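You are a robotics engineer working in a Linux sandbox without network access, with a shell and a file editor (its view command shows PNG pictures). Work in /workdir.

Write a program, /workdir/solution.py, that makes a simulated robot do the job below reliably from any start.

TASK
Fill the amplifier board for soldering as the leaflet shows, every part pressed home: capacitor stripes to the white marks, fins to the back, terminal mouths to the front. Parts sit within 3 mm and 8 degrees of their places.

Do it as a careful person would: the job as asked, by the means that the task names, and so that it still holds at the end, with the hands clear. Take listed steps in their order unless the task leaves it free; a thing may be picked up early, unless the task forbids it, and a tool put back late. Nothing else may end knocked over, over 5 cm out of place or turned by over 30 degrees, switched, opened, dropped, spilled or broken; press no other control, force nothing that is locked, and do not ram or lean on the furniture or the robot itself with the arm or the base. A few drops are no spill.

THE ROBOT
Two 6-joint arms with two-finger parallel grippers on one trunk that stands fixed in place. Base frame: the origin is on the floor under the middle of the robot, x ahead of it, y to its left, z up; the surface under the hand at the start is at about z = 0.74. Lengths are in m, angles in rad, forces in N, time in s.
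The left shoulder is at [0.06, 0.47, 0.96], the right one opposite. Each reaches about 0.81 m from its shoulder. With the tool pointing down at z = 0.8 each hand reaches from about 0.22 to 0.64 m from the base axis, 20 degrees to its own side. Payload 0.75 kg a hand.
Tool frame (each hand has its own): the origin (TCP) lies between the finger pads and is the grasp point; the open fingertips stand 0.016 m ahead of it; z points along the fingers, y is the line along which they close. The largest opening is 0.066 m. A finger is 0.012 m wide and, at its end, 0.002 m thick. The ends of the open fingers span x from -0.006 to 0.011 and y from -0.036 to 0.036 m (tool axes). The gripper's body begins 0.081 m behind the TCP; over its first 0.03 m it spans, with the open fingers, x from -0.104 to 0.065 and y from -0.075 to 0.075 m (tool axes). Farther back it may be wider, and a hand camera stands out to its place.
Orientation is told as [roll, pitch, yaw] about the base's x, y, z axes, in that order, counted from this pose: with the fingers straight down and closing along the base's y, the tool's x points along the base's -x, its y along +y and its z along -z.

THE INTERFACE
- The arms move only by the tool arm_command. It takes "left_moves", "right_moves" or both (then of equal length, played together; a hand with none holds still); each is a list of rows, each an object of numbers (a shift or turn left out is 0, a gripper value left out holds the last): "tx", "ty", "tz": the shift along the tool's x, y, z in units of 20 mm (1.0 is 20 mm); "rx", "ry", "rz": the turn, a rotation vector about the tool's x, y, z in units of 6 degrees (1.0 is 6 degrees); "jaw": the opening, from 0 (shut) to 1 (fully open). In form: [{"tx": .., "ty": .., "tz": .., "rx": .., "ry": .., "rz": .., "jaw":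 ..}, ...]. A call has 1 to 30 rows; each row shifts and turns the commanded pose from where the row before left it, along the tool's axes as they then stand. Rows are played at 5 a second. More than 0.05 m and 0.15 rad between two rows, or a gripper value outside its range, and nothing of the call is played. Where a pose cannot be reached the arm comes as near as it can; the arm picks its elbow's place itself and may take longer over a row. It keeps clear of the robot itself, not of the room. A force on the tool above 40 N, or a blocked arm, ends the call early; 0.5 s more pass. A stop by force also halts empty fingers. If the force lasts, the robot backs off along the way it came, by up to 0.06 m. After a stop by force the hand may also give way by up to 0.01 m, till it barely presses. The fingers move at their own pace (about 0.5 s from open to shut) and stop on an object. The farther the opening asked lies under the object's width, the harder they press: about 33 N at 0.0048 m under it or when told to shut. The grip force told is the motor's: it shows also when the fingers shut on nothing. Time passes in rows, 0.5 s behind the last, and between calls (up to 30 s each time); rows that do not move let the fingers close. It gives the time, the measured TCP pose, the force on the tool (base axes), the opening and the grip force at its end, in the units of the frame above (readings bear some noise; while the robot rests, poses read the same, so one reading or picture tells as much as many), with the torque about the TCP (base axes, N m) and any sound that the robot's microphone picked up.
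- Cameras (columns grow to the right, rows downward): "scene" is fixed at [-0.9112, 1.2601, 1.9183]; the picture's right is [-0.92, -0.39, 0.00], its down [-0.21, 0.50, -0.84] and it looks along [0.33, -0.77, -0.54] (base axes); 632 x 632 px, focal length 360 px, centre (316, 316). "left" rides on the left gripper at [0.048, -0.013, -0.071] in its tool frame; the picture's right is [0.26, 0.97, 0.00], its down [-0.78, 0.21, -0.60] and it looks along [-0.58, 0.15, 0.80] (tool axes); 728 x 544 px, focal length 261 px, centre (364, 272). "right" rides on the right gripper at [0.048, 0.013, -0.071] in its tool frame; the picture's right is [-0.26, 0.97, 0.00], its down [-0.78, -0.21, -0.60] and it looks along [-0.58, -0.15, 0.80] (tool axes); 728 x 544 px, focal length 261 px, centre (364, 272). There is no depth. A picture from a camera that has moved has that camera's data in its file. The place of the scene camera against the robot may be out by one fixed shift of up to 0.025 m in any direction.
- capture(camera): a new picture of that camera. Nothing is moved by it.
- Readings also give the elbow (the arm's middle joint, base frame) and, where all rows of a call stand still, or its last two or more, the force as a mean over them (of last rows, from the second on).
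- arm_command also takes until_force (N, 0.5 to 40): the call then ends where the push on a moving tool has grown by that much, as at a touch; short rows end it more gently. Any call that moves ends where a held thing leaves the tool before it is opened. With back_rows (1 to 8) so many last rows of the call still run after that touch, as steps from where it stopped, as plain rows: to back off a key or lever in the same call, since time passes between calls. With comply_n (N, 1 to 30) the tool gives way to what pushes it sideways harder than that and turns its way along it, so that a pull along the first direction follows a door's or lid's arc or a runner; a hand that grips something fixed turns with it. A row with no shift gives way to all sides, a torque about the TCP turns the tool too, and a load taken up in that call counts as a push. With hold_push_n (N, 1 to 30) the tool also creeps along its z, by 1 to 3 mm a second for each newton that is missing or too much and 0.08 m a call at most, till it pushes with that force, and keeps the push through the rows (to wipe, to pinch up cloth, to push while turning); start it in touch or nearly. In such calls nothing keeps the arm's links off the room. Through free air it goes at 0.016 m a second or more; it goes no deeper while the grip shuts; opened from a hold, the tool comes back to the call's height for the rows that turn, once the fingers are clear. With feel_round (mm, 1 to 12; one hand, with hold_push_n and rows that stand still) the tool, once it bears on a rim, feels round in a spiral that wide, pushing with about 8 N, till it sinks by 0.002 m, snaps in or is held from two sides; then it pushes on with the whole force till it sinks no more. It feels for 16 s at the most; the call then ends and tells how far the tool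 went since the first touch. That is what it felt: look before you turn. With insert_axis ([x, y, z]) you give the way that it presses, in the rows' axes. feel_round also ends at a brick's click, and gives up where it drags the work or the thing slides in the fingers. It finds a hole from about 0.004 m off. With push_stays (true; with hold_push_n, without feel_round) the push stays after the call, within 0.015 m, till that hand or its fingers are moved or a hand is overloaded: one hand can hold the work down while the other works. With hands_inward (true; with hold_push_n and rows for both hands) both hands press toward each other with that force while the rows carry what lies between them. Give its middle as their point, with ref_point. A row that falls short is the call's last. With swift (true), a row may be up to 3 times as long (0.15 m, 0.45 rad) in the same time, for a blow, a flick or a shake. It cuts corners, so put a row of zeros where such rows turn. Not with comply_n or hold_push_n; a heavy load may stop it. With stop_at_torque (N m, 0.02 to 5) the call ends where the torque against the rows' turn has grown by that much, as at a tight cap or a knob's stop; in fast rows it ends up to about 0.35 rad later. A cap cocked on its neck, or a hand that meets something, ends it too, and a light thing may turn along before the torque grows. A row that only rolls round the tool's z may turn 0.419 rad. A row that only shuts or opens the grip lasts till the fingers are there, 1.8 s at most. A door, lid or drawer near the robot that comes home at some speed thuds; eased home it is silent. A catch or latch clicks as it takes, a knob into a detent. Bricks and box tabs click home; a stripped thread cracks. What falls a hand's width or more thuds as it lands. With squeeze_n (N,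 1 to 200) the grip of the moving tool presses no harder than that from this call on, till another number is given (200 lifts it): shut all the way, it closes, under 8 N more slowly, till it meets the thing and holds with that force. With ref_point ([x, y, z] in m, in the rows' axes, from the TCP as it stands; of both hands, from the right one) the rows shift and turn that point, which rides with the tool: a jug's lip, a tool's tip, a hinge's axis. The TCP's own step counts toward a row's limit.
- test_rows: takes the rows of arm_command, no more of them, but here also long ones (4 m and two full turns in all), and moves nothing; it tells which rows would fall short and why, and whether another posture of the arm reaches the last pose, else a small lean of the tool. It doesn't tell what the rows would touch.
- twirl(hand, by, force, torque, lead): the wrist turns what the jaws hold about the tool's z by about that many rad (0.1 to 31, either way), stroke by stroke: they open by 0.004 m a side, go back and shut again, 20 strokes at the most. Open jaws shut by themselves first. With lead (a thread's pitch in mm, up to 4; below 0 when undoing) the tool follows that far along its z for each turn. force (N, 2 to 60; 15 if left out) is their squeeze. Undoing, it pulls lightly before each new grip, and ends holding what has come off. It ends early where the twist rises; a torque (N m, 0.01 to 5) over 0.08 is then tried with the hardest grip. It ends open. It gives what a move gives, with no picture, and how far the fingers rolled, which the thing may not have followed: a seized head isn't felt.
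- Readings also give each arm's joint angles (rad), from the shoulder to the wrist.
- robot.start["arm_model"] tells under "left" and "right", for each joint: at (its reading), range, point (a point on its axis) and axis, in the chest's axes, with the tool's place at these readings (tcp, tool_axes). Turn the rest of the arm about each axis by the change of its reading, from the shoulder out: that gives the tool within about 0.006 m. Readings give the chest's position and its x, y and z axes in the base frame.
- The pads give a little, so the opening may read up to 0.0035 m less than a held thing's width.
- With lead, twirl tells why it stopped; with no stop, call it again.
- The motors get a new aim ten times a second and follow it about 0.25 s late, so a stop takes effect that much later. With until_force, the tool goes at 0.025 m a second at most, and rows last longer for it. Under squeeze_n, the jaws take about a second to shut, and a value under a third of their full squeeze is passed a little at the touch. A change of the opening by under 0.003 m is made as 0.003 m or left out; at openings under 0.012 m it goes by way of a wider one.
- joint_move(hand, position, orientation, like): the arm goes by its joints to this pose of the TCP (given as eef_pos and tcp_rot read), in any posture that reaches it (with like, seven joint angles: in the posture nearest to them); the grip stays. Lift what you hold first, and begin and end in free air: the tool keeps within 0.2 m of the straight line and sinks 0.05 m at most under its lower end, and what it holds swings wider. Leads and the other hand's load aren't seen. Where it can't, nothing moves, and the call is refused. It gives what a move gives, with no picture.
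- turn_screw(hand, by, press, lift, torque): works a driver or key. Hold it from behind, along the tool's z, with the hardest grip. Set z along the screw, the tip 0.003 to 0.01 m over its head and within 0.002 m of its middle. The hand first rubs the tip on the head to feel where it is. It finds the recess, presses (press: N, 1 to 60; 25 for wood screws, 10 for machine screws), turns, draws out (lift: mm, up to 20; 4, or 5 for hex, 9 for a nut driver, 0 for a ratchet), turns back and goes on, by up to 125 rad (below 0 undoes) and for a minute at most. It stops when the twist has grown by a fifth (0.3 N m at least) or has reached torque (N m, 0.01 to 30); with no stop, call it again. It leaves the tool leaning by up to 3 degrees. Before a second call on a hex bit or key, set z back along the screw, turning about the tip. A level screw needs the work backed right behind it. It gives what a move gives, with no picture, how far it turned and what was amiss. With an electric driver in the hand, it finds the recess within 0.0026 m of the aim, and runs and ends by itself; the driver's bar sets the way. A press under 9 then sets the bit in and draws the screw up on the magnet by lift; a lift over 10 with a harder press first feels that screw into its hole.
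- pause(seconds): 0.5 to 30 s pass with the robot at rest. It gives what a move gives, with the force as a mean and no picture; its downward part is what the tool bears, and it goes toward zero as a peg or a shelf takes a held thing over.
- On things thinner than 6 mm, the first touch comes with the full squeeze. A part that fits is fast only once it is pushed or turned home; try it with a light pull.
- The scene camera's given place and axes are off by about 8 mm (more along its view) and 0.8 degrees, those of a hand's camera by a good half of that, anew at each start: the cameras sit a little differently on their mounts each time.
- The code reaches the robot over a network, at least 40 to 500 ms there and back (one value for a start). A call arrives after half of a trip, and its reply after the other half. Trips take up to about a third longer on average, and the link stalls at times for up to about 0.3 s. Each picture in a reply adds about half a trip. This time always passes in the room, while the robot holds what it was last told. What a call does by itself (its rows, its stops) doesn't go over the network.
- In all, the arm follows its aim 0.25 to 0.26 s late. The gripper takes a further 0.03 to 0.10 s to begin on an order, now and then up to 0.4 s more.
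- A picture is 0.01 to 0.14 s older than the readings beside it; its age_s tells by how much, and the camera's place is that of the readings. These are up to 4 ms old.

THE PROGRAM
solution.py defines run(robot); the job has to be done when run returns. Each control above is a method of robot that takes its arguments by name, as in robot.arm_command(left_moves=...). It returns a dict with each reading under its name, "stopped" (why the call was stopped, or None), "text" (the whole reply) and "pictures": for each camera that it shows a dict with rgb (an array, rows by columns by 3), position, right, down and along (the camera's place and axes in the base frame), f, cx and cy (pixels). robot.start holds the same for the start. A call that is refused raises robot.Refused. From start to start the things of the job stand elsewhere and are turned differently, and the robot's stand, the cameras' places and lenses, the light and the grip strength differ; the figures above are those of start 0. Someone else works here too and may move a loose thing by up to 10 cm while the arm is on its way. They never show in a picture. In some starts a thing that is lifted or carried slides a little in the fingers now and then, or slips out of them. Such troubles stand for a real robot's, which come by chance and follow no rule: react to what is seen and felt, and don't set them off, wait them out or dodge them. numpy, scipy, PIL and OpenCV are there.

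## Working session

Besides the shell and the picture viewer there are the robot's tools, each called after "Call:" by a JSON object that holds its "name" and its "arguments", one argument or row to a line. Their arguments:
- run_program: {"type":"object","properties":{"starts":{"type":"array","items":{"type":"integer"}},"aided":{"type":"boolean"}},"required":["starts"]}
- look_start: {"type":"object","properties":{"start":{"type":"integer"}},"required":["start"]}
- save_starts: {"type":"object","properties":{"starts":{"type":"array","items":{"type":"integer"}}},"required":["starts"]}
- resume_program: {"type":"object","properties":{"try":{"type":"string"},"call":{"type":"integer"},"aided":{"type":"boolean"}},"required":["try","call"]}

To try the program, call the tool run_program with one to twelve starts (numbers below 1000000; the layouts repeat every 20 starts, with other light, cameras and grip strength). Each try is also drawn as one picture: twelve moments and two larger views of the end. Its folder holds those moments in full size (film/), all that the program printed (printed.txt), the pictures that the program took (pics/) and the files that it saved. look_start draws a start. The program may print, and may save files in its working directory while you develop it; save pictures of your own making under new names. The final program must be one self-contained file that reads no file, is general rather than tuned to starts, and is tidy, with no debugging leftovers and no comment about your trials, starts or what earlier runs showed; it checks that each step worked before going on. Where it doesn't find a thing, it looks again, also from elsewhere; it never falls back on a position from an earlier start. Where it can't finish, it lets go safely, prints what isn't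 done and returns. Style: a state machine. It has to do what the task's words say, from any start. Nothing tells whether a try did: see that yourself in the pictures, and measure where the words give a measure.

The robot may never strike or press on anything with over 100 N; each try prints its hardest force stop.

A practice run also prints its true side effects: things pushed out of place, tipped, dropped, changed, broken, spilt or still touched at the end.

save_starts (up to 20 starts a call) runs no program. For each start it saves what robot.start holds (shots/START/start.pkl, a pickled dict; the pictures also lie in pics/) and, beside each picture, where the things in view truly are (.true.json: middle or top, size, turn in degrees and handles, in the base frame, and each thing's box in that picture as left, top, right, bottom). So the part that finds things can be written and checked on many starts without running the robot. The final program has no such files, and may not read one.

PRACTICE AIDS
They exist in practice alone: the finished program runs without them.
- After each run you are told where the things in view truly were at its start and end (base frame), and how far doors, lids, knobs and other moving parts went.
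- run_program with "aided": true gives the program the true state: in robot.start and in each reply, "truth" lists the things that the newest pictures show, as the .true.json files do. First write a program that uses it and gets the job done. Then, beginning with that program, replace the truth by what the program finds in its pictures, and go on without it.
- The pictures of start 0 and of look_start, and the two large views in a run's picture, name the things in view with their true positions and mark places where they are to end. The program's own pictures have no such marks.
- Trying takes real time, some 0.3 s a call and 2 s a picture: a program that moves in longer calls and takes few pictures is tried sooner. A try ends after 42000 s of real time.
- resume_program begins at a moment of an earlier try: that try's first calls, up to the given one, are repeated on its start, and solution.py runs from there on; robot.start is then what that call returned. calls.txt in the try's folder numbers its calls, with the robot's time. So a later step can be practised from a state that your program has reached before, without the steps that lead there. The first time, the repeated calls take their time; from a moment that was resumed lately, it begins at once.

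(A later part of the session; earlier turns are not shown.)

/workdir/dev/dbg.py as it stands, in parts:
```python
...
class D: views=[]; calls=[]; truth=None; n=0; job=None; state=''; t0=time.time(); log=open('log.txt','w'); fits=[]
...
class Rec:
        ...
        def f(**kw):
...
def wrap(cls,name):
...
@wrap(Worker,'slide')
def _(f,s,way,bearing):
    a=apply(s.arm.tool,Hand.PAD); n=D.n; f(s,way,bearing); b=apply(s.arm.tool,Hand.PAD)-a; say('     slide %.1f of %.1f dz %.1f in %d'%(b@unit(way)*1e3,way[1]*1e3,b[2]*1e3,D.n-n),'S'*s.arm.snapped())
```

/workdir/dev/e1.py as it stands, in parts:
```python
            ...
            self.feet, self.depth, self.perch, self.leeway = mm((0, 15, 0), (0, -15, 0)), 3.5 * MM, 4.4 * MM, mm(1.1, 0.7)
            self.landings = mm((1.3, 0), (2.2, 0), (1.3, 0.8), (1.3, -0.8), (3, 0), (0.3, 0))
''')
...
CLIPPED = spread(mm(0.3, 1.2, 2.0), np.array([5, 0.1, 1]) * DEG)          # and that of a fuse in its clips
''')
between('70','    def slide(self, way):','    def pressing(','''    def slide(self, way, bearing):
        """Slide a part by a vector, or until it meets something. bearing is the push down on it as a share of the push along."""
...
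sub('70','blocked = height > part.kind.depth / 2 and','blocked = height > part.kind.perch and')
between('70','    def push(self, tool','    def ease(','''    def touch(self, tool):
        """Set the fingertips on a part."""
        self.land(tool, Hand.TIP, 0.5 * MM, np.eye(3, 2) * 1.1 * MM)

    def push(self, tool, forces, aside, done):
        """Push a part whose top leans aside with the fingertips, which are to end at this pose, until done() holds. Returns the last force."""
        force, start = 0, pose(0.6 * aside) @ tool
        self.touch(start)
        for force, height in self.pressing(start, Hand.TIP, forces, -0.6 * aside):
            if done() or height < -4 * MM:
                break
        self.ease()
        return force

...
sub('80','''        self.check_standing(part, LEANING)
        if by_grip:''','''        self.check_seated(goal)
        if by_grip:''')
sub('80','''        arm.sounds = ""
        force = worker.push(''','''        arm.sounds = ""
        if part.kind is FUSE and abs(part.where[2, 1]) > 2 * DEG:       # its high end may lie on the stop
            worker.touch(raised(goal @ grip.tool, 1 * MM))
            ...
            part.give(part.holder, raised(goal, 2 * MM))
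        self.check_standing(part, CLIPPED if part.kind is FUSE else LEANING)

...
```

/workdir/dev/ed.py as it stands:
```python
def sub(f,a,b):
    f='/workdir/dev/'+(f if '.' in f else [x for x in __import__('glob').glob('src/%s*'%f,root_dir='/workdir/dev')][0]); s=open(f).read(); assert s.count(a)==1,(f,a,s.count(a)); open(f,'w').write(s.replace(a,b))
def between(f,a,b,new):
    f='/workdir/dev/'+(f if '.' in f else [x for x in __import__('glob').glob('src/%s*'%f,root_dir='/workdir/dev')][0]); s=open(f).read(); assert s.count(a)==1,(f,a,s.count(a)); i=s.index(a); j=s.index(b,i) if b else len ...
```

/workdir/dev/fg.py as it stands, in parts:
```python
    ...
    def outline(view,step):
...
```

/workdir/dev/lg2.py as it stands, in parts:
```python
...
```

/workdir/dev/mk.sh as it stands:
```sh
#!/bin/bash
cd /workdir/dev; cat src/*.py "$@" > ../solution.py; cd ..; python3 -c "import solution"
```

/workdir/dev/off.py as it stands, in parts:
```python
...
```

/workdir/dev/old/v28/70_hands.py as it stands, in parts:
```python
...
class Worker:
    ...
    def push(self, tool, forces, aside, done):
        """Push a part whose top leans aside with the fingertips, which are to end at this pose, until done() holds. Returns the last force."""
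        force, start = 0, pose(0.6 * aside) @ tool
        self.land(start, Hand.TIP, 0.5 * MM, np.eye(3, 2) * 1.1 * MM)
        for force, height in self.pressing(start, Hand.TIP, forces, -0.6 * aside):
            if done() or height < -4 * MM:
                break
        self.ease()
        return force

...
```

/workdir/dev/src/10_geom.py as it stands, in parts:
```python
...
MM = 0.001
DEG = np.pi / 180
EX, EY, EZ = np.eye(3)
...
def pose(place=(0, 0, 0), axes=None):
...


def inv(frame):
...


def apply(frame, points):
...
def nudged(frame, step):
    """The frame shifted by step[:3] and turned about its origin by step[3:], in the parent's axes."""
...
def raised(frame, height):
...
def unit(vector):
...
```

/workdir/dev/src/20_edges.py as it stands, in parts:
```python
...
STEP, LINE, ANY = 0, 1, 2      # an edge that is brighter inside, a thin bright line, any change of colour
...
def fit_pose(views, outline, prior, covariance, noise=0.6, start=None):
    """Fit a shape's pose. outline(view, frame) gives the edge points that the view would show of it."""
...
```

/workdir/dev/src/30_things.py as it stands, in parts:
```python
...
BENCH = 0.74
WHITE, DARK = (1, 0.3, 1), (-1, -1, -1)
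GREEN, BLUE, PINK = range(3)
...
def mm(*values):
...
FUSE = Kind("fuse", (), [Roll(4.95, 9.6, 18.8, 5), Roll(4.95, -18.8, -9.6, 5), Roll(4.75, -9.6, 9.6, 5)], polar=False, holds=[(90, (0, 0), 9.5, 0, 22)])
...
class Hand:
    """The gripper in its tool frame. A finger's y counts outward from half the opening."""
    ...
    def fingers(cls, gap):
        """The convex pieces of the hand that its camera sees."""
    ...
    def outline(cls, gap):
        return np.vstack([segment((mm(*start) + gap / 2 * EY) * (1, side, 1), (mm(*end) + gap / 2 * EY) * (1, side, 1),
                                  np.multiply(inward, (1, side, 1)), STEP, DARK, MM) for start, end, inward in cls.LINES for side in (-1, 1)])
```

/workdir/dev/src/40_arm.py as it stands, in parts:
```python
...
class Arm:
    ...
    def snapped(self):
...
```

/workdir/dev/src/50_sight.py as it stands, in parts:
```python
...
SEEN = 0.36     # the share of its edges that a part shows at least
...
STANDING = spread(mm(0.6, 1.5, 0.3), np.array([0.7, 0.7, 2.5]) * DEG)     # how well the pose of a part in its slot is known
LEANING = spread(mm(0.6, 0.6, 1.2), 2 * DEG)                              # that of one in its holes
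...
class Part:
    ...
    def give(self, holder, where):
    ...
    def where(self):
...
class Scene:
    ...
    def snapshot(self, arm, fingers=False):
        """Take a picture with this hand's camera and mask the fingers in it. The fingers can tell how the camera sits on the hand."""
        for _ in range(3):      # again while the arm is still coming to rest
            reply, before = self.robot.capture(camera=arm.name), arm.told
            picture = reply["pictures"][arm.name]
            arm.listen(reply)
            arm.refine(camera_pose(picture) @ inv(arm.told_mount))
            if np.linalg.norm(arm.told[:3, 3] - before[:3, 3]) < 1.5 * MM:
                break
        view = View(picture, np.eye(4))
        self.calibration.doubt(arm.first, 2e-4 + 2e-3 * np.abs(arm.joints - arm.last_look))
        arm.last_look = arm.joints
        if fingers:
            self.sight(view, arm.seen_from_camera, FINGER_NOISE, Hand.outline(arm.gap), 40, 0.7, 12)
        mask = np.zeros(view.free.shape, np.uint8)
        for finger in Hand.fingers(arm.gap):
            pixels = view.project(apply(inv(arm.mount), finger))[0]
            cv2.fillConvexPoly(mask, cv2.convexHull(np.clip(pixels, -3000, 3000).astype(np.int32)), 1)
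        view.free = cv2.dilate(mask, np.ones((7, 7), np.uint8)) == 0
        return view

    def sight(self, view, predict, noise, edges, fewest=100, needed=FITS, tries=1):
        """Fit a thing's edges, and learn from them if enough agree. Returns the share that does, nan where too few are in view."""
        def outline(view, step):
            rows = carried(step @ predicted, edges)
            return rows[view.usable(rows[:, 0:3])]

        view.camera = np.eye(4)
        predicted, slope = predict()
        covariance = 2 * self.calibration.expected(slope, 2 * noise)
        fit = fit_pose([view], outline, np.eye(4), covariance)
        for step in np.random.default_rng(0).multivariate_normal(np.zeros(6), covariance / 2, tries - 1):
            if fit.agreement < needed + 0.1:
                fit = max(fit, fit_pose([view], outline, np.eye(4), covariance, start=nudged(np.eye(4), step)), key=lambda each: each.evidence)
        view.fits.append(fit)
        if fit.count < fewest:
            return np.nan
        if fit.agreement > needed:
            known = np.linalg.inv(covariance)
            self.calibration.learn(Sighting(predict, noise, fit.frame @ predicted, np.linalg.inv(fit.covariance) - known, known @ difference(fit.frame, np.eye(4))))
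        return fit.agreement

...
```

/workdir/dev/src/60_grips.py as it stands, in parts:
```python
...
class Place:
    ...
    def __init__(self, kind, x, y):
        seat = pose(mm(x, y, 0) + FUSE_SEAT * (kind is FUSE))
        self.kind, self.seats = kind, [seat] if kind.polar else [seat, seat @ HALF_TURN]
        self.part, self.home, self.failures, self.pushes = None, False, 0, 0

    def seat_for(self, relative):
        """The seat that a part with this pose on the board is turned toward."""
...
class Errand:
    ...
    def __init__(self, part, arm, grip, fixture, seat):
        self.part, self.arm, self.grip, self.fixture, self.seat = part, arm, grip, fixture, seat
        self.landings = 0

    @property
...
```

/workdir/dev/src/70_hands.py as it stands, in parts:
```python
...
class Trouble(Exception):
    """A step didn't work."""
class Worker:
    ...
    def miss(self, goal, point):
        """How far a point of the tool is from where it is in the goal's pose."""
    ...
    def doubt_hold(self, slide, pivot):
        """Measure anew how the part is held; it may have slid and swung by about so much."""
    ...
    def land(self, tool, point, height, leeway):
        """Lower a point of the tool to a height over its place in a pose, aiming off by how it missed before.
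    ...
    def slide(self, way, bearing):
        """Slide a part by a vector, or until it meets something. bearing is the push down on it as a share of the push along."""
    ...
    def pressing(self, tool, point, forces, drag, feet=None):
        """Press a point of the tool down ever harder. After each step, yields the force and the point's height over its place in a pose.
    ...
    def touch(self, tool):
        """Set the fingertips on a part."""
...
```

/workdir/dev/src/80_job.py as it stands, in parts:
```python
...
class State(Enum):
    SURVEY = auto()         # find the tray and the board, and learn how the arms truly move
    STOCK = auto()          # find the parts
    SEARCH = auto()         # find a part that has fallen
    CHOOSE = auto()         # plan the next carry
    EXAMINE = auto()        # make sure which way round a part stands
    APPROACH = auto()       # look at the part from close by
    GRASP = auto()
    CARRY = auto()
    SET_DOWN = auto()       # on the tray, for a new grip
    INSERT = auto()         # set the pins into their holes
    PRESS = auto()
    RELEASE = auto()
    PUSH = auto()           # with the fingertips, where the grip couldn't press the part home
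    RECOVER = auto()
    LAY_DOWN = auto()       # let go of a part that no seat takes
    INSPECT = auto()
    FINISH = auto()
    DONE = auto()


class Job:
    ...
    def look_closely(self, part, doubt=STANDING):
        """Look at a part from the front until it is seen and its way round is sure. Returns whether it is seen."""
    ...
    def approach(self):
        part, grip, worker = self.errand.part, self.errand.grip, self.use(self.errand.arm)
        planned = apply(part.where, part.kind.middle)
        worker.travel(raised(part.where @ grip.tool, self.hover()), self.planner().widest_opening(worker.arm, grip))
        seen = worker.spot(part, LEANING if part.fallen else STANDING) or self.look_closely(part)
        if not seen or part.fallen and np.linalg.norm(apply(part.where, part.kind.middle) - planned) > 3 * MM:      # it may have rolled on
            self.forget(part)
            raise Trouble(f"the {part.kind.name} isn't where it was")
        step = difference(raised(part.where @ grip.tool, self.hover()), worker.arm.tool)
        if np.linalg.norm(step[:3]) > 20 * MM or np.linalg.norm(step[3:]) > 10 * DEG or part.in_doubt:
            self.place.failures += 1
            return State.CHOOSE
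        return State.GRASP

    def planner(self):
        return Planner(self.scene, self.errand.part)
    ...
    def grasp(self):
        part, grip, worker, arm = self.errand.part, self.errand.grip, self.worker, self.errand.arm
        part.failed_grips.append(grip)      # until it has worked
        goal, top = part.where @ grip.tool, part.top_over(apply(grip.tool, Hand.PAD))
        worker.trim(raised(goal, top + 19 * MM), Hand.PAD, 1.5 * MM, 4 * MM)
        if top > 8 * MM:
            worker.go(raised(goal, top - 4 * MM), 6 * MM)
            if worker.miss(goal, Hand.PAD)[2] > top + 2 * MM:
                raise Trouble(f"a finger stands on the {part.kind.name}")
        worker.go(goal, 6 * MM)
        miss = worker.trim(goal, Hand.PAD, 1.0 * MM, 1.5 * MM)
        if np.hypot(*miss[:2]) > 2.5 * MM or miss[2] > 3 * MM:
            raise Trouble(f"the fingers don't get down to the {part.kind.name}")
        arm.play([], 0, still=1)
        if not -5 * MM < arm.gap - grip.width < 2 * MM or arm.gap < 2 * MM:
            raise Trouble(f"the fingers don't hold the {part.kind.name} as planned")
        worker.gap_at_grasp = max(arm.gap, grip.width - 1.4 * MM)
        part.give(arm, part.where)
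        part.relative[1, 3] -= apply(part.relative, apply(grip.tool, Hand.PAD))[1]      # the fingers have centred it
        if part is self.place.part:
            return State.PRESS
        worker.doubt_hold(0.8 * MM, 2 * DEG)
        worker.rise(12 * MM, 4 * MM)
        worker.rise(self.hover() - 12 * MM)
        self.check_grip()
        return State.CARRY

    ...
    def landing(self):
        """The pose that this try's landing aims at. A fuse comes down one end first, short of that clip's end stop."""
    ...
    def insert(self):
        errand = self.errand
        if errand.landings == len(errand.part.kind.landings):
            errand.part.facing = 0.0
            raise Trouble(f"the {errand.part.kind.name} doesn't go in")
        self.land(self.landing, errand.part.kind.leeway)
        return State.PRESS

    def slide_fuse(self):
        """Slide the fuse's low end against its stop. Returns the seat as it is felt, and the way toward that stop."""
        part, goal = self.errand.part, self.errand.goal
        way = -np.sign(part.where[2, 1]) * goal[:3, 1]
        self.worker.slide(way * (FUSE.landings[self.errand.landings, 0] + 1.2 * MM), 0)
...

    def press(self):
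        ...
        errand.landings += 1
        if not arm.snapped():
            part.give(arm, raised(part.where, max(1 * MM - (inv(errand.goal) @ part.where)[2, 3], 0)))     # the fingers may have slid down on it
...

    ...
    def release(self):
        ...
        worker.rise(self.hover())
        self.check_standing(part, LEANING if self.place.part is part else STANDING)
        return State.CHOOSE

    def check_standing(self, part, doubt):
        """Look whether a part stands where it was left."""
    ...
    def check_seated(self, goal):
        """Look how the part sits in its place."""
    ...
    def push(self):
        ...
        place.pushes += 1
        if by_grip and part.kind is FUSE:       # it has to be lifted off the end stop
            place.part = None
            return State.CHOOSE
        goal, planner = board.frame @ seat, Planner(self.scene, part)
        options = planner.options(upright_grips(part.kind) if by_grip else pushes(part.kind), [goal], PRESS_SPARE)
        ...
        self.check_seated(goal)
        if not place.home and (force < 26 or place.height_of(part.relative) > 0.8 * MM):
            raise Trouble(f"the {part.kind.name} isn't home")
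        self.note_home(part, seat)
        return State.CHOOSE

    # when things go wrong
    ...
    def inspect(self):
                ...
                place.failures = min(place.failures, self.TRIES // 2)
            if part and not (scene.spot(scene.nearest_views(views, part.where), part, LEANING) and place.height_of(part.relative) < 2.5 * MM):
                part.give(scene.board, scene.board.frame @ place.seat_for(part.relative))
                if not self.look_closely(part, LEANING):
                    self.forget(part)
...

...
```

```bash
cd /workdir/dev && cat > /tmp/e.py <<'EOF'
from ed import *
sub('30',"np.multiply(inward, (1, side, 1)), STEP, DARK, MM) for start, end, inward in cls.LINES for side in (-1, 1)])",
 "np.multiply(inward, (1, side, 1)), STEP, MUCH_DARKER, MM) for start, end, inward in cls.LINES for side in (-1, 1)])")
sub('30',"WHITE, DARK = (1, 0.3, 1), (-1, -1, -1)","WHITE, DARK, MUCH_DARKER = (1, 0.3, 1), (-1, -1, -1), (-0.3, -0.3, -0.3)       # how much red, green and blue count for an edge")
sub('50',"Hand.outline(arm.gap), 40, 0.7, 12)","Hand.outline(arm.gap), fewest=40, needed=SEEN, tries=12)")
sub('50',"""        fit = fit_pose([view], outline, np.eye(4), covariance)
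        for step in np.random.default_rng(0).multivariate_normal(np.zeros(6), covariance / 2, tries - 1):
            if fit.agreement < needed + 0.1:
                fit = max(fit, fit_pose([view], outline, np.eye(4), covariance, start=nudged(np.eye(4), step)), key=lambda each: each.evidence)
""","""        steps = [np.zeros(6), *np.random.default_rng(0).multivariate_normal(np.zeros(6), covariance / 2, tries - 1)]
        fit = max((fit_pose([view], outline, np.eye(4), covariance, start=nudged(np.eye(4), step)) for step in steps), key=lambda each: each.evidence)
""")
sub('30',"mm((1.3, 0), (2.2, 0), (1.3, 0.8), (1.3, -0.8), (3, 0), (0.3, 0))","mm((0.7, 0), (1.5, 0), (2.3, 0), (0.7, 0.8), (1.5, -0.8), (0, 0))")
between('70',"    def slide(self, way, bearing):","    def pressing(",'''    def slide(self, landing, way):
        """Let the landed part settle, and slide it by a vector or until it meets something."""
        arm, part = self.arm, self.held
        for _, height in self.pressing(raised(landing, part.kind.depth) @ inv(part.relative), Hand.PAD, (1, 1, 1.5, 2), np.zeros(3)):
            if height < 0.5 * MM:
                break
        start = arm.tool
        for force in (1, 2, 3, 4):
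            arm.press(np.zeros(3), force * unit(way) - EZ, apply(arm.tool, Hand.PAD), 2)
            if (self.miss(start, Hand.PAD) - way) @ way > 0:
                break

''')
sub('70','''    def touch(self, tool):
        """Set the fingertips on a part."""
        self.land(tool, Hand.TIP, 0.5 * MM, np.eye(3, 2) * 1.1 * MM)

''','')
sub('70',"        self.touch(start)\n","        self.land(start, Hand.TIP, 0.5 * MM, np.eye(3, 2) * 1.1 * MM)\n")
between('80',"    def slide_fuse(self):","        if not arm.snapped():",'''    def slide(self):
        """Slide the fuse's low end against its stop, so that the other end clears its own. Where it is felt, there is the seat."""
        errand, part, goal = self.errand, self.errand.part, self.errand.goal
        way = -np.sign(part.where[2, 1]) * goal[:3, 1]
        self.worker.slide(self.landing(), way * (FUSE.landings[errand.landings, 0] + 1 * MM))
        middle = apply(part.where, FUSE.middle)
        beyond = (middle - goal[:3, 3]) @ way
        if beyond > 2.2 * MM:       # it has gone over the stop
            errand.landings += 1
            self.worker.doubt_hold(2 * MM, 4 * DEG)
            return State.INSERT
        part.give(errand.arm, pose(middle - FUSE.middle, goal[:3, :3]))       # it will swing level
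        errand.aim, errand.drag = pose(beyond * way) @ goal, 1.2 * MM * way
        return State.PRESS

    def press(self):
        """Press the part in between the fingers."""
        errand, worker, place, board = self.errand, self.worker, self.place, self.scene.board
        part, arm = errand.part, errand.arm
        gave_way = worker.press(errand.aim, [force for force in self.GRIP_FORCES if force <= errand.grip.firmness], errand.drag, arm.snapped)
        errand.landings += 1
''')
sub('80',"""        self.land(self.landing, errand.part.kind.leeway)
        return State.PRESS
""","""        self.land(self.landing, errand.part.kind.leeway)
        errand.aim = self.landing()
        return State.SLIDE if errand.part.kind is FUSE else State.PRESS
""")
sub('80',"    PRESS = auto()\n","    SLIDE = auto()          # a fuse, against an end stop\n    PRESS = auto()\n")
sub('80',"""        if part is self.place.part:
            return State.PRESS
""","""        if part is self.place.part:
            self.errand.aim = self.errand.goal
            return State.PRESS
""")
sub('80',"        worker.gap_at_grasp = max(arm.gap, grip.width - 1.4 * MM)\n","        worker.gap_at_grasp, arm.sounds = max(arm.gap, grip.width - 1.4 * MM), \"\"\n")
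sub('60',"        self.landings = 0\n","        self.landings, self.aim, self.drag = 0, None, np.zeros(3)      # the pose that the part is pressed to, and how far it is dragged meanwhile\n")
sub('80',"""        if by_grip and part.kind is FUSE:       # it has to be lifted off the end stop
            place.part = None
            return State.CHOOSE
""","")
between('80',"        if part.kind is FUSE and abs(part.where[2, 1]) > 2 * DEG:","        force = worker.push","")
sub('80',"""> 0.8 * MM):
            raise Trouble(f"the {part.kind.name} isn't home")""","""> 0.8 * MM):
            if part.kind is FUSE:       # it has to be lifted off an end stop
                part.give(board, raised(goal, 2.5 * MM))
                place.part, place.pushes = None, 0
            raise Trouble(f"the {part.kind.name} isn't home")""")
sub('80',"self.check_standing(part, CLIPPED if part.kind is FUSE else LEANING)","self.check_standing(part, self.place.doubt)")
sub('80',"part, LEANING) and place.height_of","part, place.doubt) and place.height_of")
sub('80',"if not self.look_closely(part, LEANING):","if not self.look_closely(part, place.doubt):")
sub('80',"LEANING if self.place.part is part else STANDING","self.place.doubt if self.place.part is part else STANDING")
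sub('60',"        self.part, self.home, self.failures, self.pushes = None, False, 0, 0\n","        self.part, self.home, self.failures, self.pushes = None, False, 0, 0\n        self.doubt = CLIPPED if kind is FUSE else LEANING\n")
sub('dbg.py',"def _(f,s,way,bearing):","def _(f,s,landing,way):")
sub('dbg.py',"f(s,way,bearing); b","f(s,landing,way); b")
EOF
./py /tmp/e.py
cat > hook.py <<'EOF'
LIMIT=2; CUT=600
D.mis=True
@wrap(Job,'landing')
def _(f,s):
    if D.mis:
        sg=1 if int(round(s.scene.robot.start['left_eef_pos'][0]*1e4))%2 else -1
        return pose(mm(0,1.7*sg,0))@s.errand.goal
    return f(s)
@wrap(Job,'slide')
def _(f,s):
    return State.PRESS if D.mis else f(s)
@wrap(Worker,'press')
def _(f,s,goal,forces,drag,done):
    if D.mis: f(s,goal,forces[:1],drag,done); D.mis=False; return True
    return f(s,goal,forces,drag,done)
@wrap(Job,'choose')
def _(f,s):
    return State.FINISH if all(p.home or p.failures>=8 for p in s.places[:2]) else f(s)
EOF
./mk.sh dbg.py hook.py; grep -n "sounds" src/*.py
```

```text
src/40_arm.py:149:        self.sounds = ""
src/40_arm.py:163:        self.sounds += str(reply.get("heard", ""))
src/40_arm.py:166:        return "snap" in self.sounds
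src/80_job.py:221:        worker.gap_at_grasp, arm.sounds = max(arm.gap, grip.width - 1.4 * MM), ""
src/80_job.py:372:        arm.sounds = ""
```

View /workdir/start0/pics/000_scene.png

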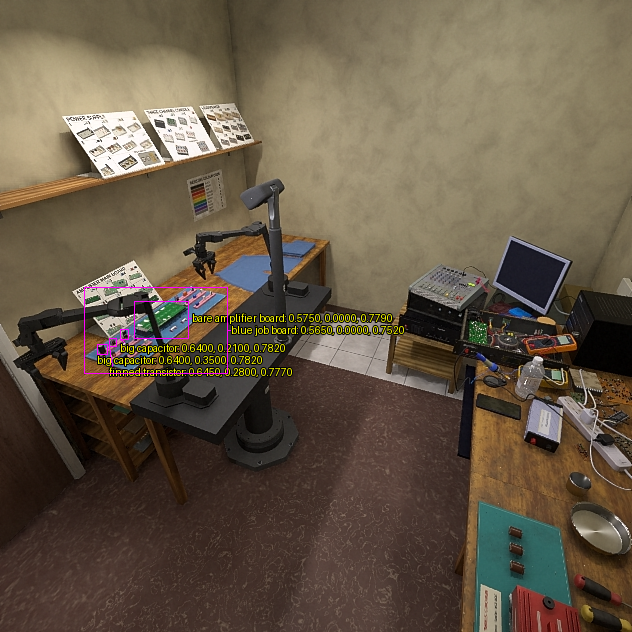

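```bash
cd /workdir/dev && cat > /tmp/e.py <<'EOF'
from ed import *
sub('80',"        worker.gap_at_grasp, arm.sounds = max(arm.gap, grip.width - 1.4 * MM), \"\"\n","        worker.gap_at_grasp = max(arm.gap, grip.width - 1.4 * MM)\n")
sub('80',"""            return State.GRASP
        arm.sounds = ""
""","""            return State.GRASP
""")
sub('80',"""        self.check_seated(goal)
        if by_grip:
""","""        self.check_seated(goal)
        arm.sounds = ""
        if by_grip:
""")
sub('80',"""        self.land(self.landing, errand.part.kind.leeway)
""","""        errand.arm.sounds = ""
        self.land(self.landing, errand.part.kind.leeway)
""")
EOF
./py /tmp/e.py; ./mk.sh dbg.py hook.py
```

```text
(no output)
```

Call:
{"name": "run_program", "arguments": {
  "starts": [308,313,317,320,321,322],
  "aided": true
}}

```text
start 308: the program ran to its end; ended at 293 s after 190 calls; force stops 0; side effects: none; picture: runs/031_start308/film.png
truly, at the start (base frame, m): big capacitor middle [0.64, 0.21, 0.782], turned -90.0 degrees; big capacitor middle [0.64, 0.35, 0.782], turned 90.0 degrees; medium capacitor middle [0.565, 0.21, 0.777], turned -90.0 degrees; medium capacitor middle [0.64, -0.35, 0.777], turned -90.0 degrees; slim capacitor middle [0.49, 0.28, 0.773], turned 90.0 degrees; cement resistor middle [0.49, 0.21, 0.774], turned -90.0 degrees; cement resistor middle [0.565, 0.28, 0.774], turned -90.0 degrees; cement resistor middle [0.49, -0.28, 0.774], turned -90.0 degrees; cement resistor middle [0.565, -0.35, 0.774], turned -90.0 degrees; copper coil middle [0.565, 0.35, 0.772], turned -90.0 degrees; copper coil middle [0.565, -0.21, 0.772], turned -90.0 degrees; finned transistor middle [0.645, 0.28, 0.777], turned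 -90.0 degrees; finned transistor middle [0.645, -0.21, 0.777], turned -90.0 degrees; speaker relay middle [0.64, -0.28, 0.774], turned 90.0 degrees; bridge rectifier middle [0.49, 0.35, 0.772], turned -90.0 degrees; terminal block middle [0.49, -0.21, 0.771], turned -90.0 degrees
truly, at the end (base frame, m): big capacitor middle [0.64, 0.21, 0.782], turned -90.0 degrees; big capacitor middle [0.64, 0.35, 0.782], turned 90.0 degrees; medium capacitor middle [0.64, -0.35, 0.777], turned -90.0 degrees; slim capacitor middle [0.49, -0.35, 0.773], turned -90.0 degrees; cement resistor middle [0.49, -0.28, 0.774], turned -90.0 degrees; cement resistor middle [0.565, -0.35, 0.774], turned -90.0 degrees; copper coil middle [0.565, -0.21, 0.772], turned -90.0 degrees; finned transistor middle [0.645, 0.28, 0.777], turned -90.0 degrees; finned transistor middle [0.645, -0.21, 0.777], turned -90.0 degrees; speaker relay middle [0.64, -0.28, 0.774], turned 90.0 degrees; terminal block middle [0.49, -0.21, 0.771], turned -90.0 degrees; terminal block middle [0.565, -0.28, 0.771], turned 90.0 degrees; cartridge fuse middle [0.531, 0.114, 0.801], turned -90.0 degrees; cartridge fuse middle [0.531, 0.063, 0.801], turned -90.0 degrees
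push: the fuse isn't home
Not pressed home: terminal block, terminal block, relay, rectifier, coil, coil, resistor, resistor, resistor, resistor, slim capacitor, slim capacitor, medium capacitor, medium capacitor, transistor, transistor, big capacitor, big capacitor.
calls 190 time 389

start 313: the program ran to its end; ended at 263 s after 187 calls; force stops 0; side effects: none; picture: runs/031_start313/film.png
truly, at the start (base frame, m): big capacitor middle [0.64, 0.21, 0.782], turned -90.0 degrees; big capacitor middle [0.64, 0.35, 0.782], turned 90.0 degrees; medium capacitor middle [0.565, 0.21, 0.777], turned -90.0 degrees; medium capacitor middle [0.64, -0.35, 0.777], turned -90.0 degrees; slim capacitor middle [0.49, 0.28, 0.773], turned 90.0 degrees; cement resistor middle [0.49, 0.21, 0.774], turned -90.0 degrees; cement resistor middle [0.565, 0.28, 0.774], turned -90.0 degrees; cement resistor middle [0.49, -0.28, 0.774], turned -90.0 degrees; cement resistor middle [0.565, -0.35, 0.774], turned -90.0 degrees; copper coil middle [0.565, 0.35, 0.772], turned -90.0 degrees; copper coil middle [0.565, -0.21, 0.772], turned -90.0 degrees; finned transistor middle [0.645, 0.28, 0.777], turned -90.0 degrees; finned transistor middle [0.645, -0.21, 0.777], turned -90.0 degrees; speaker relay middle [0.64, -0.28, 0.774], turned 90.0 degrees; terminal block middle [0.49, -0.21, 0.771], turned -90.0 degrees; terminal block middle [0.565, -0.28, 0.771], turned 90.0 degrees
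truly, at the end (base frame, m): big capacitor middle [0.64, 0.21, 0.782], turned -90.0 degrees; big capacitor middle [0.64, 0.35, 0.782], turned 90.0 degrees; medium capacitor middle [0.64, -0.35, 0.777], turned -90.0 degrees; slim capacitor middle [0.49, -0.35, 0.773], turned -90.0 degrees; cement resistor middle [0.49, -0.28, 0.774], turned -90.0 degrees; cement resistor middle [0.565, -0.35, 0.774], turned -90.0 degrees; copper coil middle [0.565, -0.21, 0.772], turned -90.0 degrees; finned transistor middle [0.645, 0.28, 0.777], turned -90.0 degrees; finned transistor middle [0.645, -0.21, 0.777], turned -90.0 degrees; speaker relay middle [0.64, -0.28, 0.774], turned 90.0 degrees; terminal block middle [0.49, -0.21, 0.771], turned -90.0 degrees; terminal block middle [0.565, -0.28, 0.771], turned 90.0 degrees; cartridge fuse middle [0.531, 0.063, 0.801], turned -90.0 degrees; cartridge fuse middle [0.459, -0.045, 0.764], turned -90.0 degrees
push: the fuse isn't home
grasp: the fuse is held so that the hand has no room at its seat
Not pressed home: fuse, terminal block, terminal block, relay, rectifier, coil, coil, resistor, resistor, resistor, resistor, slim capacitor, slim capacitor, medium capacitor, medium capacitor, transistor, transistor, big capacitor, big capacitor.
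calls 187 time 366

start 317: the program ran to its end; ended at 200 s after 137 calls; force stops 0; side effects: none; picture: runs/031_start317/film.png
truly, at the start (base frame, m): big capacitor middle [0.64, 0.21, 0.782], turned -90.0 degrees; big capacitor middle [0.64, 0.35, 0.782], turned 90.0 degrees; medium capacitor middle [0.565, 0.21, 0.777], turned -90.0 degrees; medium capacitor middle [0.64, -0.35, 0.777], turned -90.0 degrees; slim capacitor middle [0.49, 0.28, 0.773], turned 90.0 degrees; cement resistor middle [0.49, 0.21, 0.774], turned -90.0 degrees; cement resistor middle [0.565, 0.28, 0.774], turned -90.0 degrees; copper coil middle [0.565, 0.35, 0.772], turned -90.0 degrees; copper coil middle [0.565, -0.21, 0.772], turned -90.0 degrees; finned transistor middle [0.645, 0.28, 0.777], turned -90.0 degrees; finned transistor middle [0.645, -0.21, 0.777], turned -90.0 degrees; speaker relay middle [0.64, -0.28, 0.774], turned 90.0 degrees; bridge rectifier middle [0.49, 0.35, 0.772], turned -90.0 degrees; terminal block middle [0.49, -0.21, 0.771], turned -90.0 degrees; terminal block middle [0.565, -0.28, 0.771], turned 90.0 degrees; cartridge fuse middle [0.459, 0.045, 0.764], turned -90.0 degrees
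truly, at the end (base frame, m): big capacitor middle [0.64, 0.21, 0.782], turned -90.0 degrees; big capacitor middle [0.64, 0.35, 0.782], turned 90.0 degrees; medium capacitor middle [0.64, -0.35, 0.777], turned -90.0 degrees; slim capacitor middle [0.49, -0.35, 0.773], turned -90.0 degrees; cement resistor middle [0.49, -0.28, 0.774], turned -90.0 degrees; cement resistor middle [0.565, -0.35, 0.774], turned -90.0 degrees; copper coil middle [0.565, -0.21, 0.772], turned -90.0 degrees; finned transistor middle [0.645, 0.28, 0.777], turned -90.0 degrees; speaker relay middle [0.64, -0.28, 0.774], turned 90.0 degrees; terminal block middle [0.49, -0.21, 0.771], turned -90.0 degrees; terminal block middle [0.565, -0.28, 0.771], turned 90.0 degrees; cartridge fuse middle [0.531, 0.063, 0.801], turned -90.0 degrees; cartridge fuse middle [0.459, -0.045, 0.764], turned -90.0 degrees
push: the fuse isn't home
Not pressed home: fuse, terminal block, terminal block, relay, rectifier, coil, coil, resistor, resistor, resistor, resistor, slim capacitor, slim capacitor, medium capacitor, medium capacitor, transistor, transistor, big capacitor, big capacitor.
calls 137 time 274

start 320: the program ran to its end; ended at 475 s after 376 calls; force stops 0; side effects: none; picture: runs/031_start320/film.png
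truly, at the start (base frame, m): big capacitor middle [0.64, 0.21, 0.782], turned -90.0 degrees; big capacitor middle [0.64, 0.35, 0.782], turned 90.0 degrees; medium capacitor middle [0.565, 0.21, 0.777], turned -90.0 degrees; medium capacitor middle [0.64, -0.35, 0.777], turned -90.0 degrees; slim capacitor middle [0.49, 0.28, 0.773], turned 90.0 degrees; cement resistor middle [0.49, 0.21, 0.774], turned -90.0 degrees; cement resistor middle [0.565, 0.28, 0.774], turned -90.0 degrees; copper coil middle [0.565, 0.35, 0.772], turned -90.0 degrees; copper coil middle [0.565, -0.21, 0.772], turned -90.0 degrees; finned transistor middle [0.645, 0.28, 0.777], turned -90.0 degrees; finned transistor middle [0.645, -0.21, 0.777], turned -90.0 degrees; speaker relay middle [0.64, -0.28, 0.774], turned 90.0 degrees; bridge rectifier middle [0.49, 0.35, 0.772], turned -90.0 degrees; terminal block middle [0.49, -0.21, 0.771], turned -90.0 degrees; terminal block middle [0.565, -0.28, 0.771], turned 90.0 degrees; cartridge fuse middle [0.459, 0.045, 0.764], turned -90.0 degrees
truly, at the end (base frame, m): big capacitor middle [0.64, 0.21, 0.782], turned -90.0 degrees; big capacitor middle [0.64, 0.35, 0.782], turned 90.0 degrees; medium capacitor middle [0.64, -0.35, 0.777], turned -90.0 degrees; slim capacitor middle [0.49, -0.35, 0.773], turned -90.0 degrees; cement resistor middle [0.565, -0.35, 0.774], turned -90.0 degrees; copper coil middle [0.565, 0.35, 0.772], turned -90.0 degrees; copper coil middle [0.565, -0.21, 0.772], turned -90.0 degrees; finned transistor middle [0.645, -0.21, 0.777], turned -90.0 degrees; speaker relay middle [0.64, -0.28, 0.774], turned 90.0 degrees; terminal block middle [0.49, -0.21, 0.771], turned -90.0 degrees; terminal block middle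 [0.565, -0.28, 0.771], turned 90.0 degrees; cartridge fuse middle [0.531, 0.115, 0.801], turned -90.0 degrees; cartridge fuse middle [0.531, 0.064, 0.801], turned -90.0 degrees
push: the fuse isn't home
insert: a pose is out of reach
push: the fuse isn't home
insert: a pose is out of reach
push: the fuse isn't home
Not pressed home: terminal block, terminal block, relay, rectifier, coil, coil, resistor, resistor, resistor, resistor, slim capacitor, slim capacitor, medium capacitor, medium capacitor, transistor, transistor, big capacitor, big capacitor.
calls 376 time 672

start 321: the program ran to its end; ended at 272 s after 208 calls; force stops 0; side effects: none; picture: runs/031_start321/film.png
truly, at the start (base frame, m): big capacitor middle [0.64, 0.21, 0.782], turned -90.0 degrees; big capacitor middle [0.64, 0.35, 0.782], turned 90.0 degrees; medium capacitor middle [0.565, 0.21, 0.777], turned -90.0 degrees; medium capacitor middle [0.64, -0.35, 0.777], turned -90.0 degrees; slim capacitor middle [0.49, 0.28, 0.773], turned 90.0 degrees; cement resistor middle [0.49, 0.21, 0.774], turned -90.0 degrees; cement resistor middle [0.565, 0.28, 0.774], turned -90.0 degrees; cement resistor middle [0.49, -0.28, 0.774], turned -90.0 degrees; copper coil middle [0.565, 0.35, 0.772], turned -90.0 degrees; copper coil middle [0.565, -0.21, 0.772], turned -90.0 degrees; finned transistor middle [0.645, 0.28, 0.777], turned -90.0 degrees; finned transistor middle [0.645, -0.21, 0.777], turned -90.0 degrees; speaker relay middle [0.64, -0.28, 0.774], turned 90.0 degrees; bridge rectifier middle [0.49, 0.35, 0.772], turned -90.0 degrees; terminal block middle [0.49, -0.21, 0.771], turned -90.0 degrees; terminal block middle [0.565, -0.28, 0.771], turned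 90.0 degrees
truly, at the end (base frame, m): big capacitor middle [0.64, 0.21, 0.782], turned -90.0 degrees; big capacitor middle [0.64, 0.35, 0.782], turned 90.0 degrees; medium capacitor middle [0.64, -0.35, 0.777], turned -90.0 degrees; slim capacitor middle [0.49, -0.35, 0.773], turned -90.0 degrees; cement resistor middle [0.565, 0.28, 0.774], turned -90.0 degrees; cement resistor middle [0.565, -0.35, 0.774], turned -90.0 degrees; copper coil middle [0.565, 0.35, 0.772], turned -90.0 degrees; copper coil middle [0.565, -0.21, 0.772], turned -90.0 degrees; finned transistor middle [0.645, 0.28, 0.777], turned -90.0 degrees; finned transistor middle [0.645, -0.21, 0.777], turned -90.0 degrees; speaker relay middle [0.64, -0.28, 0.774], turned 90.0 degrees; bridge rectifier middle [0.49, 0.35, 0.772], turned -90.0 degrees; terminal block middle [0.49, -0.21, 0.771], turned -90.0 degrees; terminal block middle [0.565, -0.28, 0.771], turned 90.0 degrees; cartridge fuse middle [0.531, 0.116, 0.801], turned -90.0 degrees; cartridge fuse middle [0.531, 0.064, 0.801], turned -90.0 degrees
push: the fuse isn't home
Not pressed home: terminal block, terminal block, relay, rectifier, coil, coil, resistor, resistor, resistor, resistor, slim capacitor, slim capacitor, medium capacitor, medium capacitor, transistor, transistor, big capacitor, big capacitor.
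calls 208 time 398

start 322: the program ran to its end; ended at 254 s after 202 calls; force stops 0; side effects: none; picture: runs/031_start322/film.png
truly, at the start (base frame, m): big capacitor middle [0.64, 0.21, 0.782], turned -90.0 degrees; big capacitor middle [0.64, 0.35, 0.782], turned 90.0 degrees; medium capacitor middle [0.565, 0.21, 0.777], turned -90.0 degrees; slim capacitor middle [0.49, 0.28, 0.773], turned 90.0 degrees; cement resistor middle [0.49, 0.21, 0.774], turned -90.0 degrees; cement resistor middle [0.565, 0.28, 0.774], turned -90.0 degrees; copper coil middle [0.565, 0.35, 0.772], turned -90.0 degrees; copper coil middle [0.565, -0.21, 0.772], turned -90.0 degrees; finned transistor middle [0.645, 0.28, 0.777], turned -90.0 degrees; finned transistor middle [0.645, -0.21, 0.777], turned -90.0 degrees; speaker relay middle [0.64, -0.28, 0.774], turned 90.0 degrees; bridge rectifier middle [0.49, 0.35, 0.772], turned -90.0 degrees; terminal block middle [0.49, -0.21, 0.771], turned -90.0 degrees; terminal block middle [0.565, -0.28, 0.771], turned 90.0 degrees; cartridge fuse middle [0.459, -0.045, 0.764], turned -90.0 degrees; bare amplifier board middle [0.575, 0.0, 0.779], turned -90.0 degrees
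truly, at the end (base frame, m): big capacitor middle [0.64, 0.21, 0.782], turned -90.0 degrees; big capacitor middle [0.64, 0.35, 0.782], turned 90.0 degrees; medium capacitor middle [0.565, 0.21, 0.777], turned -90.0 degrees; medium capacitor middle [0.64, -0.35, 0.777], turned -90.0 degrees; slim capacitor middle [0.49, -0.35, 0.773], turned -90.0 degrees; cement resistor middle [0.49, 0.21, 0.774], turned -90.0 degrees; cement resistor middle [0.565, 0.28, 0.774], turned -90.0 degrees; cement resistor middle [0.49, -0.28, 0.774], turned -90.0 degrees; cement resistor middle [0.565, -0.35, 0.774], turned -90.0 degrees; copper coil middle [0.565, 0.35, 0.772], turned -90.0 degrees; finned transistor middle [0.645, 0.28, 0.777], turned -90.0 degrees; finned transistor middle [0.645, -0.21, 0.777], turned -90.0 degrees; speaker relay middle [0.64, -0.28, 0.774], turned 90.0 degrees; bridge rectifier middle [0.49, 0.35, 0.772], turned -90.0 degrees; terminal block middle [0.49, -0.21, 0.771], turned -90.0 degrees; cartridge fuse middle [0.531, 0.064, 0.801], turned -90.0 degrees
push: the fuse isn't home
Not pressed home: fuse, terminal block, terminal block, relay, rectifier, coil, coil, resistor, resistor, resistor, resistor, slim capacitor, slim capacitor, medium capacitor, medium capacitor, transistor, transistor, big capacitor, big capacitor.
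calls 202 time 384
```

```bash
cd /workdir/dev && ./py fu.py 031 | cut -c1-220; for s in 317 322; do echo == $s; grep -v "^    v" ../runs/031_start$s/log.txt | sed 's/  */ /g' | cut -c1-170 | sed -n 2,40p; done
```

```text
308
   l12 |2.9>2.9@5 t3,5 s-0 |P1.5>0.2@29
   l12 ~0.5/1.7,-3.4 |1.2>-0.9@10S
   l21 ~1.5/1.7,-1.1 |3.2>-1.1@14S   others 
313
   l6 |3.5>3.5@5 t4,5 s-1 |P2.2>-0.4@29 t0,5 s-7
   l15
   l15 ~0.3/1.7,-2.6 |2.4>-2.7@18S   others 
317
   l6 |3.6>3.6@5 t4,5 s2 |P1.9>-0.3@29 t0,5 s3
   l15 ~1.2/1.7,-2.4 |2.9>-1.0@14S   others 
320
   l9 |3.9>3.9@5 t5,5 s-1 |P1.6>-0.7@29
   l9
   l9 ~-0.2/1.7,-2.0 |2.6>-3.0@18 t0,5 s-8 |P-0.2>-0.7@29
   l9
   l9 ~1.4/1.7,-2.7 |2.1>-2.2@14S
   l18 ~-0.1/1.7,-1.3 |2.6>-3.0@18 t-0,5 s-8 |P-0.0>-1.4@32 t0,5 s-0
   l21 ~0.6/1.7,-0.9 |3.6>-0.7@14S   others 
321
   l9 |3.8>3.8@5 |P1.3>-0.8@29
   l9 ~1.0/1.7,-1.9 |1.7>-1.5@18S
   l18 ~1.2/1.7,-1.4 |3.5>-0.8@18S   others 
322
   l6 |3.7>3.7@5 t3,5 s2 |P1.8>-0.0@26 t0,5 s3
   l18 ~1.6/1.7,-0.7 |4.8>4.5@10 t3,8 s-5 ~3.2/2.5,-1.8 |P1.2>1.1@2 t15,20 s-6 ~3.2/3.3,-1.5 |5.4>-1.1@22 t0,2 s-4 |P-1.6>-1.6@5S   others 
== 317
fuse [-43. 113.2] [-105.7 45.6] left hd -90 ln 6 h 5 -> board call 59 t 141
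 appro v26 0.66/0.81 mv 0.2 fit 0.60 [-0. -0.3 -0.1] [-0.5 0. -0.1] gap 26.0 ([0.459, 0.045], -90.0, 11, 0.758)
 grasp v27 0.69/0.72 mv 0.2 fit 0.54/0.55/0.54/0.55/0.54/0.54/0.53/0.54/0.53/0.54/0.37/0.38 [-0.2 -0.2 -0. ] [ 0. 0.3 -0.3] gap 8.6 ([0.458, 0.048], -90.0, 10, 0.785)
 carry v28 0.75/0.80 mv 0.2 fit 0.59/0.65 [ 0.2 0. -0.4] [-0. 0.2 -0.2] gap 8.6 ([0.534, 0.116], -90.0, 11, 0.838)
 inser v29 0.75/0.80 mv 0.3 fit 0.61/0.65 [ 0. -0. -0.] [0. 0. 0.] gap 8.6 ([0.532, 0.116], -90.0, 10, 0.81)
 land [0.4 0.1 4.8] calls 5 0.4
 inse 5:0.4,0.7,3.6(13)
 press v30 0.74/0.79 mv 0.4 fit 0.57/0.56/0.56/0.56/0.56/0.56/0.59/0.56/0.42/0.46/0.46/0.46 [ 0.2 -0. -0.5] [-0. 2.1 -0.1] gap 8.6 ([0.531, 0.114], -90.0, 12, 0.799)
 released unsnapped
 relea v31 0.75/0.75 mv 0.6 fit 0.63 [-0.1 0. 0.2] [-0.4 0. -0.1] gap 17.6 ([0.531, 0.114], -90.0, 12, 0.799)
 push v32 0.69/0.81 mv 0.4 fit 0.69 [-0.3 1.1 2.6] [ 1.5 -0. 0. ] gap 9.4 ([0.531, 0.114], -90.0, 12, 0.799)
 land [ 0.2 -0.3 2.2] calls 8 1.4/0.4
 push hd -0 ln 6 h 15 5:0.7,-0.7,1.9(12) 10:0.8,-1.0,1.6(14) 15:0.9,-1.1,0.9(22) 19:0.8,-1.8,0.0(24) 23:0.8,-1.7,-0.1(29) 26:0.8,-1.7,-0.2(33) 29:0.8,-1.8,-0.3(37)
 push v33 0.70/0.80 mv 0.2 fit 0.60 [-0.4 0.9 0.8] [ 3.4 -0. -1.5] gap 9.4 ([0.531, 0.114], -90.0, 15, 0.795)
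 TROUBLE PUSH the fuse isn't home call 104
 RECOVER -> CHOOSE 107 home 0
fuse [-43. 62.2] [-43. 113.3] left hd -90 ln 15 h 6 -> board call 107 t 218
 appro v34 0.84/0.74 mv 0.3 fit 0.47 [-0.1 -0.7 0. ] [ 0.1 -0. -0.9] gap 18.4 ([0.531, 0.114], -90.0, 15, 0.795)
 grasp v35 0.83/0.81 mv 0.2 fit 0.44/0.45/0.58/0.58/0.46/0.45/0.58/0.58/0.38/0.38/0.58/0.58 [ 2.6 0. -0.3] [-0.4 8.1 -1.2] gap 8.6 ([0.529, 0.117], -90.0, 15, 0.823)
 carry v36 0.82/0.84 mv 0.1 fit 0.56/0.57 [-0.2 0.1 0.3] [ 0.1 -0.2 0.2] gap 8.6 ([0.528, 0.062], -91.0, 13, 0.835)
 inser v37 0.79/0.82 mv 0.5 fit 0.56/0.58 [ 0.1 -0. -0. ] [0. 0.1 0. ] gap 8.6 ([0.531, 0.063], -90.0, 14, 0.808)
 land [-0.2 -0.4 4.2] calls 2 0.5
 push hd -90 ln 15 h 6 1:0.7,-0.1,0.6(3) 1:0.6,-0.3,0.4(3)
 slide 1.2 of 1.7 dz -2.4 in 6 
 inse 5:0.2,0.2,2.9(11) 10:0.1,0.4,1.5(14) 14:-0.5,0.4,-1.0(15)S
 relea v38 0.83/0.77 mv 0.8 fit 0.79 [-0. 1. -0.1] [ 0.6 -0. -0.3] gap 17.6 ([0.531, 0.063], -90.0, 15, 0.795)
== 322
fuse [-43. 113.2] [-105.7 45.3] left hd -90 ln 6 h 5 -> board call 59 t 144
 appro v26 0.62/0.80 mv 0.1 fit 0.63 [-0.1 -0.1 -0. ] [-0.5 -0. -0.4] gap 25.8 ([0.459, 0.045], -90.0, 11, 0.758)
 grasp v27 0.70/0.73 mv 0.5 fit 0.52/0.52/0.52/0.52/0.52/0.52/0.52/0.52/0.34/0.34/0.32/0.32 [ 0.6 -0.3 -0.8] [-0.1 0.6 -0.2] gap 8.7 ([0.458, 0.048], -90.0, 11, 0.787)
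 carry v28 0.76/0.76 mv 0.6 fit 0.47/0.49/0.52/0.53/0.53/0.53/0.52/0.52/0.33/0.32/0.42/0.41 [ 0.1 0.1 -0.3] [-0. 0.1 -0.2] gap 8.7 ([0.535, 0.113], -89.0, 13, 0.845)
 inser v29 0.76/0.78 mv 0.5 fit 0.48/0.52/0.54/0.54/0.53/0.54/0.53/0.54/0.29/0.32/0.36/0.35 [-0. 0. 0.] [0. 0. 0.] gap 8.7 ([0.532, 0.113], -90.0, 12, 0.81)
 land [-0.2 -0.1 4.7] calls 2 0.2
 inse 5:0.2,0.0,3.7(12)
 press v30 0.73/0.75 mv 0.3 fit 0.49/0.51/0.50/0.47/0.34/0.37/0.55/0.52/0.34/0.35/0.47/0.50 [-0.3 0.1 0.3] [0.1 1.8 0.5] gap 8.7 ([0.531, 0.114], -90.0, 12, 0.798)
 released unsnapped
 relea v31 0.74/0.72 mv 0.5 fit 0.71 [-0.2 0. -0.1] [-0.7 0. -0.1] gap 17.6 ([0.531, 0.114], -90.0, 12, 0.798)
 push v32 0.68/0.79 mv 0.4 fit 0.72 [-0.4 1.2 2.8] [ 2.1 -0. -0. ] gap 9.2 ([0.531, 0.114], -90.0, 12, 0.798)
 land [-0.2 0.7 2.2] calls 3 0.7
 push hd -0 ln 6 h 15 5:0.2,0.5,1.8(9) 10:0.3,0.7,1.8(17) 15:0.1,0.4,1.4(19) 19:-0.4,0.0,0.3(21) 23:-0.4,-0.0,0.1(27) 26:-0.4,-0.0,-0.0(35)
 push v33 0.69/0.80 mv 0.7 fit 0.63 [-0.4 0.9 0.8] [ 3.3 -0. -1.4] gap 9.2 ([0.531, 0.114], -90.0, 19, 0.795)
 TROUBLE PUSH the fuse isn't home call 98
 RECOVER -> CHOOSE 101 home 0
fuse [-43. 62.2] [-43. 113.2] left hd -90 ln 18 h 6 -> board call 101 t 212
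 appro v34 0.84/0.71 mv 0.7 fit 0.51 [-0.3 -0.7 -0.1] [ 0.1 -0. -1.1] gap 18.2 ([0.531, 0.114], -90.0, 19, 0.795)
 grasp v35 0.86/0.77 mv 0.3 fit 0.58/0.59/0.61/0.61/0.61/0.61/0.62/0.61/0.35/0.33/0.61/0.62 [ 2.4 -0.1 -0.9] [-0.3 8. -0.6] gap 8.4 ([0.531, 0.113], -91.0, 19, 0.829)
 carry v36 0.84/0.79 mv 0.7 fit 0.53/0.55/0.54/0.54/0.54/0.54/0.54/0.54/0.54/0.54/0.20/0.22 [-0.2 0.1 0.3] [ 0.1 -0.6 0.2] gap 8.4 ([0.529, 0.062], -91.0, 17, 0.833)
 inser v37 0.78/0.77 mv 0.5 fit 0.53/0.53/0.54/0.54/0.54/0.54/0.54/0.54/0.25/0.25/0.20/0.17 [-0. 0. 0.] [-0. -0. -0.] gap 8.4 ([0.53, 0.062], -90.0, 17, 0.808)
 land [ 0.1 -0.5 4.4] calls 3 0.5
 push hd -90 ln 18 h 6 1:0.4,0.2,0.7(7) 1:0.3,0.2,0.7(6) 1:0.4,0.2,0.6(7) 2:0.3,0.2,0.5(9)
 slide 1.6 of 1.7 dz -0.7 in 8 
 inse 5:-0.2,0.2,4.8(12) 10:-0.5,0.4,4.5(16)
 press v38 0.78/0.76 mv 1.1 fit 0.58/0.58/0.58/0.58/0.58/0.58/0.31/0.32/0.58/0.57/0.14/0.13 [ 0.3 -0.2 -1. ] [-0.1 -5.4 -0.1] gap 8.4 ([0.531, 0.063], -90.0, 18, 0.798)
 inser v39 0.80/0.77 mv 0.5 fit 0.53/0.57 [-0.5 0.1 0.9] [ 0.1 -0.6 0.1] gap 8.4 ([0.533, 0.06], -90.0, 17, 0.807)
 land [ 0.7 -0.1 4.7] calls 2 0.7
 push hd -90 ln 18 h 6 1:0.3,0.8,1.2(4) 1:0.3,0.8,1.3(4) 1:0.2,0.7,1.0(9) 2:0.2,0.5,1.1(10)
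 slide 3.2 of 2.5 dz -1.8 in 8 
 inser v40 0.80/0.78 mv 0.5 fit 0.57/0.57 [-0. 0. 0.] [0. 0.3 0. ] gap 8.4 ([0.533, 0.063], -90.0, 17, 0.81)
 inser v41 0.80/0.78 mv 0.6 fit 0.59/0.60 [-0.1 0.1 0.1] [-0. -0. -0.1] gap 8.4 ([0.532, 0.061], -90.0, 18, 0.817)
 land [ 0.3 -0.7 5.3] calls 12 1.2/1.1/0.7
 push hd -90 ln 18 h 6 1:0.7,0.4,1.7(10) 1:0.7,0.3,1.7(7) 1:0.8,0.3,1.7(6) 2:0.7,0.5,1.7(10)
 slide 3.2 of 3.3 dz -1.5 in 8 
 inse 5:-0.1,0.4,5.4(9) 10:-0.1,0.4,4.7(16) 14:-1.0,0.5,4.4(21) 18:-1.5,0.7,4.0(25) 22:-2.2,0.4,-1.1(28)
 press v42 0.79/0.76 mv 1.7 fit 0.72/0.72/0.71/0.73/0.31/0.31/0.18/0.12/0.63/0.64/0.11/0.10 [-0. -0.2 1. ] [-0.1 -3.9 0.1] gap 8.7 ([0.531, 0.064], -90.0, 14, 0.795)
 released unsnapped
 relea v43 0.82/0.75 mv 0.6 fit 0.78 [-0.1 0.5 0.8] [ 2.1 -0. -0.2] gap 17.6 ([0.531, 0.064], -90.0, 14, 0.795)
```

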